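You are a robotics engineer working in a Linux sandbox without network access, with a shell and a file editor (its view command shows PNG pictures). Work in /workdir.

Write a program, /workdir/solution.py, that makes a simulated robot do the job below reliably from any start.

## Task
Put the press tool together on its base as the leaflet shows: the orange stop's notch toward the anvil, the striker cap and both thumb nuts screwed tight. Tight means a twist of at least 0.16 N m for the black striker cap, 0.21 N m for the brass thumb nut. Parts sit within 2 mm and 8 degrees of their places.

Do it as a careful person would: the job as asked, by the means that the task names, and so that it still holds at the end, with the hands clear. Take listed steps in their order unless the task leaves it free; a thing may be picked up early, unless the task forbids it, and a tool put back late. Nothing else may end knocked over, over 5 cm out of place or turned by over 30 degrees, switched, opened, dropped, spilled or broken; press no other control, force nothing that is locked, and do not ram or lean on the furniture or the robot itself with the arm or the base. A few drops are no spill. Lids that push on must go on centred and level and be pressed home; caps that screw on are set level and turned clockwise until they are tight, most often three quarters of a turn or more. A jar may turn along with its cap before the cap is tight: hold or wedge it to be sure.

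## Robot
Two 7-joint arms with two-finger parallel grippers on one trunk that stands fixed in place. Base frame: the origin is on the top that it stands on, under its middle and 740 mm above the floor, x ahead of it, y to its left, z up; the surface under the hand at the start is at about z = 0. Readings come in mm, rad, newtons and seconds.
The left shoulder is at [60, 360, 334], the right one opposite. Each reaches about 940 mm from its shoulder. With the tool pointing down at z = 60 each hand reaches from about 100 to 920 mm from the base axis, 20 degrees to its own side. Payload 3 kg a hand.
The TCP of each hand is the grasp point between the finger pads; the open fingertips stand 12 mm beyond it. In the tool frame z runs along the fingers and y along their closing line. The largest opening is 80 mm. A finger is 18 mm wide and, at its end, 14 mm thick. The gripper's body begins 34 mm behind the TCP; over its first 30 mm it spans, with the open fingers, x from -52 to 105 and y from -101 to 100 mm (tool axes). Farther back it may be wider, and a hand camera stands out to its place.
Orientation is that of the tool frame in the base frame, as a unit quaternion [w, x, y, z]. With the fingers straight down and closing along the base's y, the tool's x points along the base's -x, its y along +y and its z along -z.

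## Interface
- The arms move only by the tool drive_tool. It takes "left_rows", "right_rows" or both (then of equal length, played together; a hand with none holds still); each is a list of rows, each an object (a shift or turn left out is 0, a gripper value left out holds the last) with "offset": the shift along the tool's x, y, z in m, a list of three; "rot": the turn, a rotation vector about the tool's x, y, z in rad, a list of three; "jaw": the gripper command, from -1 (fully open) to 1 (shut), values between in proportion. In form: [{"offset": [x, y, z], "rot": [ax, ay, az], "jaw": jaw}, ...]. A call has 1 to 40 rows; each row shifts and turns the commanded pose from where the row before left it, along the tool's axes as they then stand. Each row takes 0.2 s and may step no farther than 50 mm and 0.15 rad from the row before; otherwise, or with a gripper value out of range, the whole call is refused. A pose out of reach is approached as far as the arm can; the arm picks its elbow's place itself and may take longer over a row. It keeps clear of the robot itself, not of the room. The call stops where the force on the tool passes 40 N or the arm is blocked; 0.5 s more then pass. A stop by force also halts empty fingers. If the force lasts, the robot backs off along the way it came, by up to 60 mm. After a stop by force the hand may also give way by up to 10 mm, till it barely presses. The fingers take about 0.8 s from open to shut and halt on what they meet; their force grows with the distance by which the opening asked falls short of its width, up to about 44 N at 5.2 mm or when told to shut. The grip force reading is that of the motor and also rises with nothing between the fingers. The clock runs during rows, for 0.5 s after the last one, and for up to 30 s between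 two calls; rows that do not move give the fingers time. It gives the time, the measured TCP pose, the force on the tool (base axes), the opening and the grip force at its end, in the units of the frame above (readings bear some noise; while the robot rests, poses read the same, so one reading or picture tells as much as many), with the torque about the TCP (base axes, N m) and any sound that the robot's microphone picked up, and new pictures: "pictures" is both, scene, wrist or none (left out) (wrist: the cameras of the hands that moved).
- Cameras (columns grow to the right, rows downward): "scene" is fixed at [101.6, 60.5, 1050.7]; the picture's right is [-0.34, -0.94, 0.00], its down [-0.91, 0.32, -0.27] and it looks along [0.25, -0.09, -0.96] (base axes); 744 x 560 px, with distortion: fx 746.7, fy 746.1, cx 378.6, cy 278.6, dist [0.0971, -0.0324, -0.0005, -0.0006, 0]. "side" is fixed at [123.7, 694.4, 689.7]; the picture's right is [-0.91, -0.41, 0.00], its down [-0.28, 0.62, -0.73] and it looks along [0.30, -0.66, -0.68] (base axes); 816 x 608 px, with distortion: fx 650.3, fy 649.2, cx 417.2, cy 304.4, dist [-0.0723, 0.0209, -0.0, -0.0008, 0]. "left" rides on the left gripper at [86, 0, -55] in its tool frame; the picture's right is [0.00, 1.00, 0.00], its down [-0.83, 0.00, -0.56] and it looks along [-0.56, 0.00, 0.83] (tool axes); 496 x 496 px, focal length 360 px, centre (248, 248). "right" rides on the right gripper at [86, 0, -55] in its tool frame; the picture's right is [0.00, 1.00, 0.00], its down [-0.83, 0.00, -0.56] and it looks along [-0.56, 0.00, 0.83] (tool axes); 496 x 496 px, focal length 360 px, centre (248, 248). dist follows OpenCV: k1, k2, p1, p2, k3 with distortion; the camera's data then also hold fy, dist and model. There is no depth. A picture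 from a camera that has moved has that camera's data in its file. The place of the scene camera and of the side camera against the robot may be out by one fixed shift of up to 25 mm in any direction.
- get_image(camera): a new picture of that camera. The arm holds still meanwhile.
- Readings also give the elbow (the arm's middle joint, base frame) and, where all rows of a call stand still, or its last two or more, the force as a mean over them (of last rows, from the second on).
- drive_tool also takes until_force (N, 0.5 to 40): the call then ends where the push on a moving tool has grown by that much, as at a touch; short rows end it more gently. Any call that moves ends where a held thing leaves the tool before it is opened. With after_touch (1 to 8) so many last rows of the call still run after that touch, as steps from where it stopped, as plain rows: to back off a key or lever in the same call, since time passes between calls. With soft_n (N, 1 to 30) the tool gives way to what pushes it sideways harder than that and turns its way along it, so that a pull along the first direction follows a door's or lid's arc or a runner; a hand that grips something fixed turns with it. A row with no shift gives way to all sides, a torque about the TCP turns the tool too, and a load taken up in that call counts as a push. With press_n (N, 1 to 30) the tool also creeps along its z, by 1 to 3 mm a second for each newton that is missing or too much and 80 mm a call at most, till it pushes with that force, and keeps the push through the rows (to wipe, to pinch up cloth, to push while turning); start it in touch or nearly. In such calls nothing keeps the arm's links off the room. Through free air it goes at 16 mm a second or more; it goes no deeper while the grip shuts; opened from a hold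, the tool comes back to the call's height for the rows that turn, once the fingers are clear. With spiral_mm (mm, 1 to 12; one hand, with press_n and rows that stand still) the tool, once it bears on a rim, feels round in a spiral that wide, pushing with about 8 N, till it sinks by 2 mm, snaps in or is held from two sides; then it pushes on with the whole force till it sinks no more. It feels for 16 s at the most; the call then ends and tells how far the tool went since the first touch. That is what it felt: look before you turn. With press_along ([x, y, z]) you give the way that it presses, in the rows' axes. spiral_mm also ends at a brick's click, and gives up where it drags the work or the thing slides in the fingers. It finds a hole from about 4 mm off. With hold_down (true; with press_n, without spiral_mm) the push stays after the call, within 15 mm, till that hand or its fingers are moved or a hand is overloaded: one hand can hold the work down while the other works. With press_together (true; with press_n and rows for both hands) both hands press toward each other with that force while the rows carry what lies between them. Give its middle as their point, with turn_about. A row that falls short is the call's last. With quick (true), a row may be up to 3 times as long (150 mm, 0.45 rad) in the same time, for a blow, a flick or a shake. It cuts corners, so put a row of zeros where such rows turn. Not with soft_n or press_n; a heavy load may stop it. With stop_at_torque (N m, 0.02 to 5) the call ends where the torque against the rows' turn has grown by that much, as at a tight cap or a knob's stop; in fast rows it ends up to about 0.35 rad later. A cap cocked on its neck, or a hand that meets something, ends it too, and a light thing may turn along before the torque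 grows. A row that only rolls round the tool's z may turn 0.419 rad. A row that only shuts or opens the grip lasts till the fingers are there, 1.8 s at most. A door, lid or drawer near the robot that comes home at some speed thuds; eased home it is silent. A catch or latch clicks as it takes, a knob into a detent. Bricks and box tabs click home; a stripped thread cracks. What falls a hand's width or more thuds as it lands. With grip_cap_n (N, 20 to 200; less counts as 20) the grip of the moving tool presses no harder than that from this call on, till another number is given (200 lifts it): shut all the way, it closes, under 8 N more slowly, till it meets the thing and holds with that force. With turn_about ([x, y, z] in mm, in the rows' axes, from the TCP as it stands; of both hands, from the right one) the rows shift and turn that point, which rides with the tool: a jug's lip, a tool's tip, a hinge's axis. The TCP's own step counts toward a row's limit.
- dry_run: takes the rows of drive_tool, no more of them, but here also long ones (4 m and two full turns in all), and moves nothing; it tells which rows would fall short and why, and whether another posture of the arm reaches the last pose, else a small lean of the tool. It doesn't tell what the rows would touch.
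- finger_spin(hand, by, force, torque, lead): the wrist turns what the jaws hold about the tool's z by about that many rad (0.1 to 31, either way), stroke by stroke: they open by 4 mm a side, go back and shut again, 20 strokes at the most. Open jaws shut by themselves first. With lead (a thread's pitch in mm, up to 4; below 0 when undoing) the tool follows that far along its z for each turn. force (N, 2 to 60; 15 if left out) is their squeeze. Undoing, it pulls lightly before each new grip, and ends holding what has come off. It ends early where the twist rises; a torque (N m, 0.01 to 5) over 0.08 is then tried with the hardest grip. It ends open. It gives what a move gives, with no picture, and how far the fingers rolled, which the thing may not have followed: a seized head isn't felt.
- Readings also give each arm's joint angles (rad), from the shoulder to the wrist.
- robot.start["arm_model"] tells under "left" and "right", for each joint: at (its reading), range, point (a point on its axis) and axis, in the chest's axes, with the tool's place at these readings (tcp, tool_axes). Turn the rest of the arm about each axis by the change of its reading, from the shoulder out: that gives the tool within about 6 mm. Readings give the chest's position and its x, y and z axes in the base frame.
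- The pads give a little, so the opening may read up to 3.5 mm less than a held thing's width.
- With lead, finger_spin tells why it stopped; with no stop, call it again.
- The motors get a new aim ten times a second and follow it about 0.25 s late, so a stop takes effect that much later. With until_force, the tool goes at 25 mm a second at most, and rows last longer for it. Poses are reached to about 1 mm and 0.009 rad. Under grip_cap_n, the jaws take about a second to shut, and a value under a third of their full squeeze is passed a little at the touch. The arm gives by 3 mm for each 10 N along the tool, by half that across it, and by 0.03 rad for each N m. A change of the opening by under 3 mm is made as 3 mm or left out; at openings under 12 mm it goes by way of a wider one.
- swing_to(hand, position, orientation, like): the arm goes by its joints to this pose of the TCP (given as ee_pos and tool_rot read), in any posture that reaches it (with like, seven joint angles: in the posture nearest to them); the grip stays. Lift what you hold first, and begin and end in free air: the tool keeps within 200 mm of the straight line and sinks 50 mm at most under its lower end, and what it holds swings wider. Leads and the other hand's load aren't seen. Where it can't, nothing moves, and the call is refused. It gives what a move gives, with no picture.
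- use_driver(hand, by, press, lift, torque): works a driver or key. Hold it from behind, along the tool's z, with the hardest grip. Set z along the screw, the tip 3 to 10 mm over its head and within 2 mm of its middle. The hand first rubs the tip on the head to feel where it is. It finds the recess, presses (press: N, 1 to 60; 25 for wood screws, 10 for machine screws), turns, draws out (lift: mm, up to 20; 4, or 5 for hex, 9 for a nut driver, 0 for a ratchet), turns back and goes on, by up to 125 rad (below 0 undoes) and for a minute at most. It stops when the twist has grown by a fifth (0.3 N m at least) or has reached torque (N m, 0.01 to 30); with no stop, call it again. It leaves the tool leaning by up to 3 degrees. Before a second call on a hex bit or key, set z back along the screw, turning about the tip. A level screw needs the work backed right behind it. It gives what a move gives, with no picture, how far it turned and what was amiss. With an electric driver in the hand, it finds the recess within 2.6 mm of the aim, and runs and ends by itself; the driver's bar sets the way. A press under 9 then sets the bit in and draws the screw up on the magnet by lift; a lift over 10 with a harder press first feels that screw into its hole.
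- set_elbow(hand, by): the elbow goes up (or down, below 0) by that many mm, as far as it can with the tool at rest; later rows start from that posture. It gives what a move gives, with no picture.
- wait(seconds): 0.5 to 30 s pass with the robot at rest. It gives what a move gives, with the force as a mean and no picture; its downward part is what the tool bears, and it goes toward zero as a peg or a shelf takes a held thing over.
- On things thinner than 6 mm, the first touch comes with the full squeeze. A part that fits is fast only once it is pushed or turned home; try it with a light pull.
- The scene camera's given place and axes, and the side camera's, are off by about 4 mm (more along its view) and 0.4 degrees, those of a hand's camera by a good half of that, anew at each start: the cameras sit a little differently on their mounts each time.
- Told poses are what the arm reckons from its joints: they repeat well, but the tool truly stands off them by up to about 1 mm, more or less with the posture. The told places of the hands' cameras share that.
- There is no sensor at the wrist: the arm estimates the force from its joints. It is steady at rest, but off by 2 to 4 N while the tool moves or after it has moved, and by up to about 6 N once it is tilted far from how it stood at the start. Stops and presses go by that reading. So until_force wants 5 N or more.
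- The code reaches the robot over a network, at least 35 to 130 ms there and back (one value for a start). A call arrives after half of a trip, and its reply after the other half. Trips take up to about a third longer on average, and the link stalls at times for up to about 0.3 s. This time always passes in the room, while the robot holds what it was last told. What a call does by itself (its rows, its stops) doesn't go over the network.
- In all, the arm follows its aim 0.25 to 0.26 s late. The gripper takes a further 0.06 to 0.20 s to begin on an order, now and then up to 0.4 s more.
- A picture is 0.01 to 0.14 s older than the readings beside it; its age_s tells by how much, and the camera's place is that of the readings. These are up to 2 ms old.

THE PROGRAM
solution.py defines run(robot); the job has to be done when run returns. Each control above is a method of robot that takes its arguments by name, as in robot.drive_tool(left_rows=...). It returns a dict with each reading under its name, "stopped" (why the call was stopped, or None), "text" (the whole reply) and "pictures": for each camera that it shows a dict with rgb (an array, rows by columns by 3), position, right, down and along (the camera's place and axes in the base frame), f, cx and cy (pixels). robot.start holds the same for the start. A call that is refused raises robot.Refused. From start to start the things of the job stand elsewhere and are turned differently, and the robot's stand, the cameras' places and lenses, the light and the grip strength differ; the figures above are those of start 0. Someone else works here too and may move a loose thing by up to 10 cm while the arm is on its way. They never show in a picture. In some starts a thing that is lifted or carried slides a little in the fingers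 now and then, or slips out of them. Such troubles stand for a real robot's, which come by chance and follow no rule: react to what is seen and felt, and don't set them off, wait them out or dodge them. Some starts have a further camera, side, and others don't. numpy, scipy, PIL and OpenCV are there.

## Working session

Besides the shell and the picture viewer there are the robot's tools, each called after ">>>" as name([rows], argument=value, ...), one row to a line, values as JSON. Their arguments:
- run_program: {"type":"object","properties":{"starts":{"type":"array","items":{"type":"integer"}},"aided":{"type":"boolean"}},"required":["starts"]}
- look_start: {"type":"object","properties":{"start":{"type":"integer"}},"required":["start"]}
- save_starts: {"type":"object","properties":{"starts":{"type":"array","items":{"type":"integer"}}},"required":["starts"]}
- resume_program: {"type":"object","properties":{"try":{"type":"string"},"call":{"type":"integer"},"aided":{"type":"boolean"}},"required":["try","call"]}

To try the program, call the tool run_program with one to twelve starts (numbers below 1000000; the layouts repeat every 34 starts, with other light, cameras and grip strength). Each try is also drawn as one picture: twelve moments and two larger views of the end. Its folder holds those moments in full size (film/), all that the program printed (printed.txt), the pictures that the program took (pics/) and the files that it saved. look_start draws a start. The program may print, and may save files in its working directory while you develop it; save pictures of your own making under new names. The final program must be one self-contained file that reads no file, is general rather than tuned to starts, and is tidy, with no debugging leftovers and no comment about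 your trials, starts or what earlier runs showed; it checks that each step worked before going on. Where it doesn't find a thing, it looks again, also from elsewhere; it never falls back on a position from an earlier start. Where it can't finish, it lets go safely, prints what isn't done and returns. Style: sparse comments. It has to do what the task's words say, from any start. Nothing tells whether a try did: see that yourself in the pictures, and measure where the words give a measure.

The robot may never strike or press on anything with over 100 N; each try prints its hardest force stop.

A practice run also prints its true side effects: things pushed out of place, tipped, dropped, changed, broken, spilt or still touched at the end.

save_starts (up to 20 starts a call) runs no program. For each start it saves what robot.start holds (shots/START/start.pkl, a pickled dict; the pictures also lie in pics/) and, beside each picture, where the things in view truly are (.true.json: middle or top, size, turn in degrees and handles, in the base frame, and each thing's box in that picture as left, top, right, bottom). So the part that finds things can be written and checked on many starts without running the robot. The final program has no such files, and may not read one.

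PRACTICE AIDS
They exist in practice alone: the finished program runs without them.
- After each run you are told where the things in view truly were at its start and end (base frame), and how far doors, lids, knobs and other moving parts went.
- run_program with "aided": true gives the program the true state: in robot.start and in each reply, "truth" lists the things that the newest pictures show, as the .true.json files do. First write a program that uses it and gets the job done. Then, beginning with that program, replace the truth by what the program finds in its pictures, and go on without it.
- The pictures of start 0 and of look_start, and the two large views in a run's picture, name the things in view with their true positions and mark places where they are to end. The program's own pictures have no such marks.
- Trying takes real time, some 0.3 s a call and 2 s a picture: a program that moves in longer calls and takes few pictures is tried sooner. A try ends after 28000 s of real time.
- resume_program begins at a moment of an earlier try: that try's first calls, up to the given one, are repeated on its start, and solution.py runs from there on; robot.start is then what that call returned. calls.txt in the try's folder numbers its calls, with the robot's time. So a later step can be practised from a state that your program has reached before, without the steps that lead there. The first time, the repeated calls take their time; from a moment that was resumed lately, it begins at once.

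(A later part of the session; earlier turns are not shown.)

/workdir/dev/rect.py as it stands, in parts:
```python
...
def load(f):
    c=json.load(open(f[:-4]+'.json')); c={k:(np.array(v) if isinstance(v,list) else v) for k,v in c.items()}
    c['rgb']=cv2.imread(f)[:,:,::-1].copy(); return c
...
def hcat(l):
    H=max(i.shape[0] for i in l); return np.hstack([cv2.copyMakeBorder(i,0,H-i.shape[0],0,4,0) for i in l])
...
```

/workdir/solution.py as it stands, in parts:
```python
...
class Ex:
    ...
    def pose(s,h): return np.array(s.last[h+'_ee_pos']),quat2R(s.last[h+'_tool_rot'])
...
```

View /workdir/view/a.png

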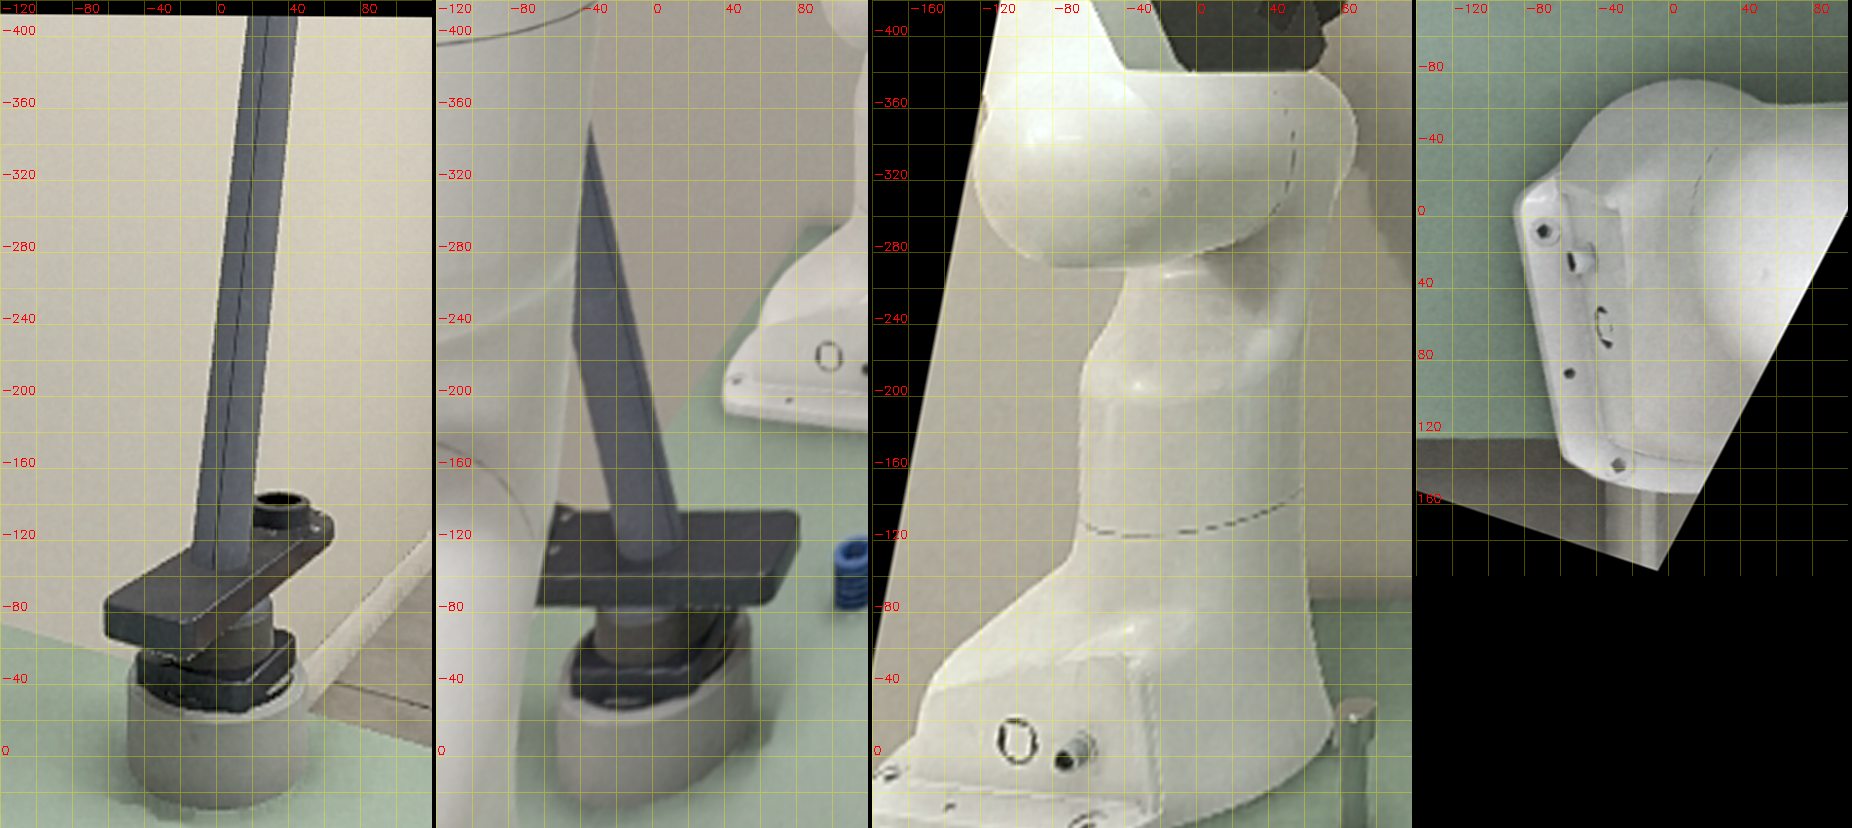

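```bash
cd /workdir; mkdir -p src; cat > src/00_head.py <<'E'
"""Puts the press tool together on its base, in the leaflet's order.

Lengths are in mm and angles in rad, in the robot's base frame unless a name says otherwise.
"""
import heapq
import itertools

import cv2
import numpy as np
from scipy.spatial.transform import Rotation

UP = np.array([0.0, 0.0, 1.0])
TOOL_DOWN = np.diag([-1.0, 1.0, -1.0])


class Trouble(Exception):
    """A step that did not work out."""


def vec(*values):
    return np.array(values, float)


def unit(v):
    return v / np.maximum(np.linalg.norm(v, axis=-1, keepdims=True), 1e-9)


def wrap(angle, period=2 * np.pi):
    return (angle + period / 2) % period - period / 2


def axis_turn(angle, i, j):
    angle = np.asarray(angle, float)
    rot = np.zeros(angle.shape + (3, 3))
    rot[..., 3 - i - j, 3 - i - j] = 1
    rot[..., i, i] = rot[..., j, j] = np.cos(angle)
    rot[..., j, i] = np.sin(angle)
    rot[..., i, j] = -rot[..., j, i]
    return rot


def rot_x(angle):
    return axis_turn(angle, 1, 2)


def rot_y(angle):
    return axis_turn(angle, 2, 0)


def rot_z(angle):
    return axis_turn(angle, 0, 1)


def from_rotvec(v):
    return Rotation.from_rotvec(v).as_matrix()


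def to_rotvec(rot):
    return Rotation.from_matrix(rot).as_rotvec()


def apply(rot, v):
    return (rot @ np.asarray(v, float)[..., None])[..., 0]


class Pose:
    """A place and a turn; `a @ b` chains poses and `a(points)` carries points out of a's frame."""

    def __init__(self, pos=(0, 0, 0), rot=None):
        self.pos = np.array(pos, float)
        self.rot = np.eye(3) if rot is None else np.array(rot, float)

    def __matmul__(self, other):
        return Pose(self(other.pos), self.rot @ other.rot)

    def __call__(self, points):
        return np.asarray(points, float) @ self.rot.T + self.pos

    def inverse(self):
        return Pose(-self.rot.T @ self.pos, self.rot.T)

    def moved(self, shift):
        return Pose(self.pos + shift, self.rot)

    def toward(self, other, share):
        turn = from_rotvec(share * to_rotvec(self.rot.T @ other.rot))
        return Pose(self.pos + share * (other.pos - self.pos), self.rot @ turn)

    def apart(self, other):
        """Distance and angle to another pose."""
        return np.linalg.norm(other.pos - self.pos), np.linalg.norm(to_rotvec(self.rot.T @ other.rot))

    @property
    def yaw(self):
        return np.arctan2(self.rot[1, 0], self.rot[0, 0])

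    @property
    def tilt(self):
        return np.arccos(np.clip(self.rot[2, 2], -1, 1))


def flat_pose(x, y, z=0.0, yaw=0.0):
    return Pose((x, y, z), rot_z(yaw))
E
cat > src/20_arm.py <<'E'


# ---------------------------------------------------------------- arm kinematics

UPPER_ARM = vec(82.5, 0, 316)
FOREARM = vec(-82.5, 0, 384)
WRIST_TO_TCP = vec(-88, 0, 207)

# Balls round the links: the joint whose frame carries each, its centre there and its radius.
SHOULDER_BALLS = [(0, 0, y, 0, 58) for y in (-72, -25, 25, 72)] + [(0, 0, -45, -75, 55), (1, 0, 45, 75, 55)]
UPPER_BALLS = ([(2, 0, 0, z, 57) for z in (120, 165, 210)] + [(2, 40, 35, 265, 55)]
               + [(3, 0, y, 0, 56) for y in (-55, 0, 55)] + [(3, -45, -30, 50, 55)])
FORE_BALLS = ([(3, -82.5, 0, z, 57) for z in (110, 160)] + [(4, 0, -35, -175, 52)]
              + [(4, 0, -80, z, 36) for z in (-140, -100, -60)])
WRIST_BALLS = ([(4, 0, y, 0, 50) for y in (-80, -40, 5)] + [(5, -45, 0, 0, 48)]
               + [(5, -88, 0, z, 47) for z in (-35, 5, 45, 75)])
LINK_BALLS = np.array(SHOULDER_BALLS + UPPER_BALLS + FORE_BALLS + WRIST_BALLS, float)
FIRST_UPPER = len(SHOULDER_BALLS)
FIRST_FORE = FIRST_UPPER + len(UPPER_BALLS)
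FIRST_WRIST = FIRST_FORE + len(FORE_BALLS)


class Arm:
    """Kinematics of one arm. Postures use the right arm's signs and may come in batches."""

    def __init__(self, model, chest):
        self.shoulder = np.add(chest, model["point"][0])
        side = np.sign(model["axis"][0][2])
        self.signs = vec(side, 1, side, 1, side, 1, side)
        self.low, self.high = np.sort(np.array(model["range"]) * self.signs[:, None], axis=1).T

    def frames(self, q):
        """Places and turns of the seven joints; the last is the tool's."""
        rots = [rot_z(q[..., 0])]
        for i in range(1, 7):
            rots.append(rots[-1] @ (rot_y if i % 2 else rot_z)(q[..., i]))
        elbow = self.shoulder + rots[2] @ UPPER_ARM
        wrist = elbow + rots[3] @ FOREARM
        shoulder = np.broadcast_to(self.shoulder, elbow.shape)
        places = [shoulder, shoulder, shoulder, elbow, wrist, wrist, wrist + rots[5] @ WRIST_TO_TCP]
        return np.stack(places, -2), np.stack(rots, -3)

    def tool(self, q):
        places, rots = self.frames(q)
        return Pose(places[6], rots[6])

    def balls(self, q):
        places, rots = self.frames(q)
        joint = LINK_BALLS[:, 0].astype(int)
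        return places[..., joint, :] + apply(rots[..., joint, :, :], LINK_BALLS[:, 1:4])

    def slack(self, q):
        return np.minimum(q - self.low, self.high - q).min(-1)

    def postures(self, pose, step=0.05):
        """All postures that reach a pose, sampled along the last joint."""
        q7 = np.tile(np.arange(self.low[6], self.high[6], step), 2)
        branch = np.repeat([1, -1], len(q7) // 2)
        rot6 = pose.rot @ rot_z(-q7)
        span = apply(rot6.transpose(0, 2, 1), pose.pos - self.shoulder) - WRIST_TO_TCP
        upper, fore = np.linalg.norm(UPPER_ARM), np.linalg.norm(FOREARM)
        straight = np.arctan2(UPPER_ARM[0], UPPER_ARM[2]) - np.arctan2(FOREARM[0], FOREARM[2])
        with np.errstate(invalid="ignore"):
            q4 = straight + np.arccos(((span ** 2).sum(1) - upper ** 2 - fore ** 2) / (2 * upper * fore))
            span4 = rot_y(-q4) @ UPPER_ARM + FOREARM
            q6 = branch * np.arccos(span4[:, 2] / np.hypot(span[:, 0], span[:, 2]))
        q6 = wrap(q6 - np.arctan2(span[:, 0], span[:, 2]))
        span5 = apply(rot_y(q6), span)
        q5 = wrap(np.arctan2(span4[:, 1], span4[:, 0]) - np.arctan2(span5[:, 1], span5[:, 0]))
        rot3 = rot6 @ rot_y(-q6) @ rot_z(-q5) @ rot_y(-q4)
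        found = []
        for s in (1, -1):
            q1 = np.arctan2(s * rot3[:, 1, 2], s * rot3[:, 0, 2])
            q2 = s * np.arccos(np.clip(rot3[:, 2, 2], -1, 1))
            q3 = np.arctan2(s * rot3[:, 2, 1], -s * rot3[:, 2, 0])
            found.append(np.stack([q1, q2, q3, q4, q5, q6, q7], 1))
        found = np.concatenate(found)
        found = found[np.isfinite(found).all(1)]
        return found[self.slack(found) > 0]

    def jacobian(self, q):
        places, rots = self.frames(q)
        axes = np.stack([rots[..., i, :, 1 if i % 2 else 2] for i in range(7)], -2)
        return np.concatenate([np.cross(axes, places[..., 6:, :] - places) / 300, axes], -1).swapaxes(-1, -2)

    def follow(self, q, pose):
        """The postures nearest to q that reach a nearby pose, and which of them do."""
        for _ in range(5):
            places, rots = self.frames(q)
            miss = np.c_[(pose.pos - places[:, 6]) / 300, to_rotvec(pose.rot @ rots[:, 6].transpose(0, 2, 1))]
            jac = self.jacobian(q)
            gram = jac @ jac.transpose(0, 2, 1) + 1e-4 * np.eye(6)
            q = q + np.clip(apply(jac.transpose(0, 2, 1) @ np.linalg.inv(gram), miss), -0.3, 0.3)
        return q, np.abs(miss).max(1) < 2e-3
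E
cat > dev/build.py <<'E'
import glob,sys
def text(skip=()): return ''.join(open(f).read() for f in sorted(glob.glob('/workdir/src/*.py')) if not any(k in f for k in skip))
if __name__=='__main__':
    t=text()
    open('/workdir/dev/sol.py','w').write(t)
    if len(sys.argv)>1:
        for f in sys.argv[1:]:
            if f!='final': t+='\n'+open(f).read()
        open('/workdir/solution.py','w').write(t)
E
python3 dev/build.py; cat > /tmp/k.py <<'E'
import sys; sys.path.insert(0,'/workdir/dev')
from sol import *
import pickle,re,time
np.set_printoptions(precision=3,suppress=True,linewidth=200)
d=pickle.load(open('shots/0/start.pkl','rb'))
A={h:Arm(d['arm_model'][h],d['chest position']) for h in('left','right')}
for h,a in A.items():
    q=np.array(d[h+'_joint angles'])*a.signs; T=a.tool(q); print(T.pos,d[h+'_ee_pos'],a.frames(q)[0][3],d[h+'_elbow'])
    t=time.time(); Q=a.postures(T); print(len(Q),time.time()-t,np.abs(a.frames(Q)[0][:,6]-T.pos).max(),np.abs(Q-q).max(1).min())
prev={}
for f in ('runs/005_start4/printed.txt','runs/006_start5/log.txt'):
  prev={}
  for l in open(f):
    m=re.match(r'move (\w+) .*-> (\[.*?\]) (.*) (\[.*?\]) (\[.*?\]) ',l)
    if not m: continue
    h=m[1];a=A[h];q=np.array(eval(m[5]))*a.signs
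    if h in prev:
        T0,T1=a.tool(prev[h]),a.tool(q); p=prev[h][None]
        for s in np.linspace(0,1,21)[1:]: p,ok=a.follow(p,T0.toward(T1,s))
        if T0.apart(T1)[0]>30: print(h,T0.pos.round(),T1.pos.round(),round(T0.apart(T1)[1],2),'q',q.round(2),'pred-q',(p[0]-q).round(2),'elbow err',np.linalg.norm(a.frames(p[0])[0][3]-a.frames(q)[0][3]).round())
    prev[h]=q
a=A['right'];B=a.balls(np.array([0.206,-0.703,-0.314,2.658,0.047,1.159,-0.806])); print((B[:,1]-LINK_BALLS[:,4]).round())
E
python3 /tmp/k.py | awk 'NR<5 || NR%2==0' | cut -c1-220
```

```text
[584.592 279.792 271.468] [584.2, 280.4, 271.4] [147.515 346.988 648.379] [148.1, 347.1, 648.0]
68 0.0016651153564453125 1.1937117960769683e-12 0.9178349304981726
[ 622.824 -263.712  346.758] [622.8, -263.1, 346.8] [ 159.717 -344.355  644.603] [160.0, -344.0, 644.9]
64 0.0012247562408447266 4.547473508864641e-13 0.4708977102328081
left [244.  13. 201.] [244.  11. 143.] 0.0 q [-0.53 -0.08 -0.58  2.74 -0.1   0.47 -1.01] pred-q [-0.  0.  0.  0.  0. -0. -0.] elbow err 0.0
left [266.  32. 200.] [264.  33. 142.] 0.01 q [-0.74 -0.1  -0.29  2.78 -0.06  0.46  0.6 ] pred-q [-0.  0.  0.  0.  0. -0. -0.] elbow err 0.0
left [264.  34. 200.] [305.  12. 200.] 1.66 q [-0.58  0.09 -0.22  2.32 -0.42  1.22 -0.56] pred-q [-0.01 -0.    0.01 -0.   -0.    0.    0.  ] elbow err 0.0
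left [147. 144. 200.] [340. 203. 199.] 1.43 q [ 0.65 -1.28 -1.27  2.83 -1.2   1.39  0.34] pred-q [ 0.1  -0.32 -0.05 -0.02 -0.14  0.3   0.08] elbow err 109.0
left [339. 202.  49.] [340. 202. 199.] 0.0 q [ 0.54 -1.04 -1.2   2.85 -1.06  1.17  0.24] pred-q [ 0. -0. -0. -0. -0.  0.  0.] elbow err 0.0
left [431. 109. 199.] [431. 110.  52.] 0.02 q [ 1.19 -0.97 -1.95  2.43 -1.4   0.89  0.3 ] pred-q [-0. -0.  0. -0. -0.  0.  0.] elbow err 0.0
left [431. 111. 200.] [403. -49. 200.] 0.01 q [ 0.91 -0.94 -1.64  2.17 -1.05  1.18 -0.19] pred-q [-0.   -0.01  0.01 -0.   -0.01  0.01  0.01] elbow err 4.0
left [403. -48.  42.] [299. 200. 298.] 0.01 q [ 0.23 -1.12 -0.76  2.83 -0.69  1.35  0.01] pred-q [-0.  0.  0.  0.  0. -0. -0.] elbow err 2.0
right [ 353. -138.  200.] [ 354. -136.   47.] 0.01 q [ 0.29  0.24  0.26  2.78 -0.42  0.14  0.95] pred-q [ 0.01 -0.   -0.01  0.    0.01 -0.   -0.01] elbow err 1.0
right [ 354. -137.  199.] [ 370. -227.  200.] 0.01 q [ 0.13 -0.44  0.32  2.89  0.22  0.69  0.26] pred-q [-0. -0.  0. -0.  0.  0. -0.] elbow err 0.0
right [ 371. -228.   53.] [ 371. -227.  199.] 0.0 q [ 0.04 -0.45  0.42  2.88  0.28  0.69  0.21] pred-q [ 0.04  0.01 -0.05  0.   -0.03 -0.    0.02] elbow err 7.0
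right [ 364. -331.  201.] [ 364. -330.   67.] 0.01 q [-0.2   0.04  0.27  3.   -0.12  0.11  0.19] pred-q [-0.02  0.    0.02 -0.   -0.01  0.    0.  ] elbow err 0.0
right [ 363. -330.  200.] [ 296. -176.  200.] 0.01 q [ 0.24 -0.63  0.53  2.98  0.45  0.78  0.34] pred-q [-0.01 -0.    0.01 -0.    0.01  0.   -0.01] elbow err 2.0
right [ 298. -176.   44.] [ 297. -177.  200.] 0.01 q [ 0.12 -0.68  0.66  2.98  0.56  0.8   0.26] pred-q [ 0.  0. -0.  0. -0. -0.  0.] elbow err 1.0
right [ 250. -207.  200.] [ 330. -200.  300.] 0.34 q [-0.66 -1.38  0.98  2.72  0.95  1.63 -0.3 ] pred-q [-0.13 -0.19  0.02 -0.02  0.09  0.18 -0.1 ] elbow err 73.0
right [ 330. -200.  300.] [ 331. -170.  301.] 1.8 q [-0.46 -0.91  0.59  2.96  1.43  1.54 -2.18] pred-q [-0. -0.  0. -0.  0.  0. -0.] elbow err 1.0
left [329.  99. 200.] [400. 201. 301.] 0.01 q [-0.25 -0.5  -0.18  2.65 -0.1   0.99 -0.35] pred-q [-0.  0.  0.  0.  0. -0. -0.] elbow err 0.0
left [351. 201. 299.] [399. 199. 400.] 1.01 q [-0.67 -0.75  0.44  2.65 -0.44  1.02  1.48] pred-q [-0.01 -0.    0.01  0.    0.   -0.   -0.  ] elbow err 2.0
left [249. -50. 401.] [400. 301. 401.] 1.93 q [-0.08 -0.68 -0.08  2.52 -0.05  1.3  -0.12] pred-q [-0.  0.  0.  0.  0. -0. -0.] elbow err 0.0
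right [ 400. -368.  349.] [ 400. -300.  350.] 0.79 q [ 0.06 -0.66  0.1   2.64  0.06  1.16  0.12] pred-q [-0. -0.  0. -0.  0.  0. -0.] elbow err 0.0
[-488. -442. -394. -348. -459. -381. -433. -439. -445. -422. -524. -470. -417. -505. -483. -481. -507. -533. -531. -530. -541. -502. -458. -464. -474. -464. -454. -447.]
```

```bash
cd /workdir; cat > /tmp/k.py <<'E'
import sys; sys.path.insert(0,'/workdir/dev')
from sol import *
import pickle
np.set_printoptions(precision=2,suppress=True,linewidth=200)
d=pickle.load(open('shots/4/start.pkl','rb'))
A={h:Arm(d['arm_model'][h],d['chest position']) for h in('left','right')}
for c,r,l in pickle.load(open('runs/005_start4/log.pkl','rb')):
    if c not in A: continue
    p=r['pictures'][c]; q=l[c+'_tool_rot']
    T=Pose(l[c+'_ee_pos'],Rotation.from_quat(q[1:]+q[:1]).as_matrix())
    C=T.inverse()@Pose(p['position'],np.stack([p['right'],p['down'],p['along']],1))
    F=A[c].tool(np.array(l[c+'_joint angles'])*A[c].signs)
    print(c,C.pos,1000*to_rotvec((rot_y(-np.arcsin(.5623))@rot_z(np.pi/2)).T@C.rot),'fk',F.pos-T.pos,p['age_s'],p['f'],r['taken'])
E
python3 /tmp/k.py
```

```text
left [ 86.1   0.9 -54.6] [ 0.68 -1.07 -0.67] fk [-0.36 -0.29  0.04] 0.04 359.8 
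left [ 86.7   -0.38 -54.7 ] [-1.54 -1.43  0.68] fk [-0.39 -0.06  0.23] 0.024 359.8 
left [ 86.18   0.74 -54.76] [-0.2   0.68 -0.02] fk [-0.57 -0.06 -0.14] 0.046 359.8 
left [ 86.98  -0.47 -54.85] [-1.36  0.52 -0.24] fk [-0.36 -0.2   0.18] 0.042 359.8 
left [ 86.49  -0.18 -54.62] [ 0.8  -1.29  0.23] fk [-0.05  0.37 -0.16] 0.038 359.8 
left [ 85.9    0.91 -54.9 ] [-0.24 -0.89 -0.92] fk [-0.09  0.1  -0.28] 0.037 359.8 
left [ 86.19   0.65 -54.98] [ 1.04 -1.59  0.84] fk [-0.03  0.19  0.18] 0.044 359.8 
left [ 86.01   0.87 -54.43] [-0.08 -0.75 -1.47] fk [-0.49 -0.5  -0.23] 0.021 359.8 
right [ 85.59  -0.5  -53.95] [-0.12 -2.36 -0.76] fk [-1.01  0.04 -0.5 ] 0.016 359.8 
right [ 85.71  -0.53 -54.33] [-1.08  1.66 -0.81] fk [0.19 0.18 0.09] 0.017 359.8 
right [ 85.31  -0.93 -54.53] [-0.58  0.38 -1.42] fk [0.12 0.24 0.1 ] 0.025 359.8 
right [ 85.6   -0.39 -54.9 ] [ 0.2  -0.22  0.4 ] fk [-0.51 -0.25 -0.06] 0.028 359.8 
right [ 85.72  -0.18 -54.49] [ 0.57 -2.09 -0.53] fk [-0.07  0.24  0.07] 0.034 359.8 
right [ 86.03   0.05 -55.02] [ 0.79 -1.86  2.1 ] fk [ 0.5  -0.13  0.63] 0.016 359.8 
right [ 86.26  -0.12 -55.1 ] [ 0.69 -1.8   0.35] fk [-0.08  0.05 -0.18] 0.016 359.8 
right [ 86.01   0.24 -54.9 ] [ 0.99 -1.43  0.08] fk [-0.02 -0.02  0.37] 0.029 359.8 
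```

```bash
cd /workdir; python3 - <<'E'
import sys; sys.path.insert(0,'dev')
from rect import *
ims=[]
for f in ('runs/005_start4/pics/051_right.png','runs/006_start5/pics/047_left.png'):
    im=cv2.imread(f)[320:496,0:140]
    im=cv2.resize((255*(im/255.)**.6).astype(np.uint8),None,fx=5,fy=5,interpolation=cv2.INTER_CUBIC)
    for x in range(0,140,20): cv2.line(im,(x*5,0),(x*5,8),(0,0,255)); cv2.putText(im,str(x),(x*5,20),0,.4,(0,0,255))
    for y in range(320,496,20): cv2.line(im,(690,(y-320)*5),(700,(y-320)*5),(0,0,255)); cv2.putText(im,str(y),(660,(y-320)*5+4),0,.4,(0,0,255))
    ims.append(im)
cv2.imwrite('view/a.png',hcat(ims))
E
```

```text
(no output)
```

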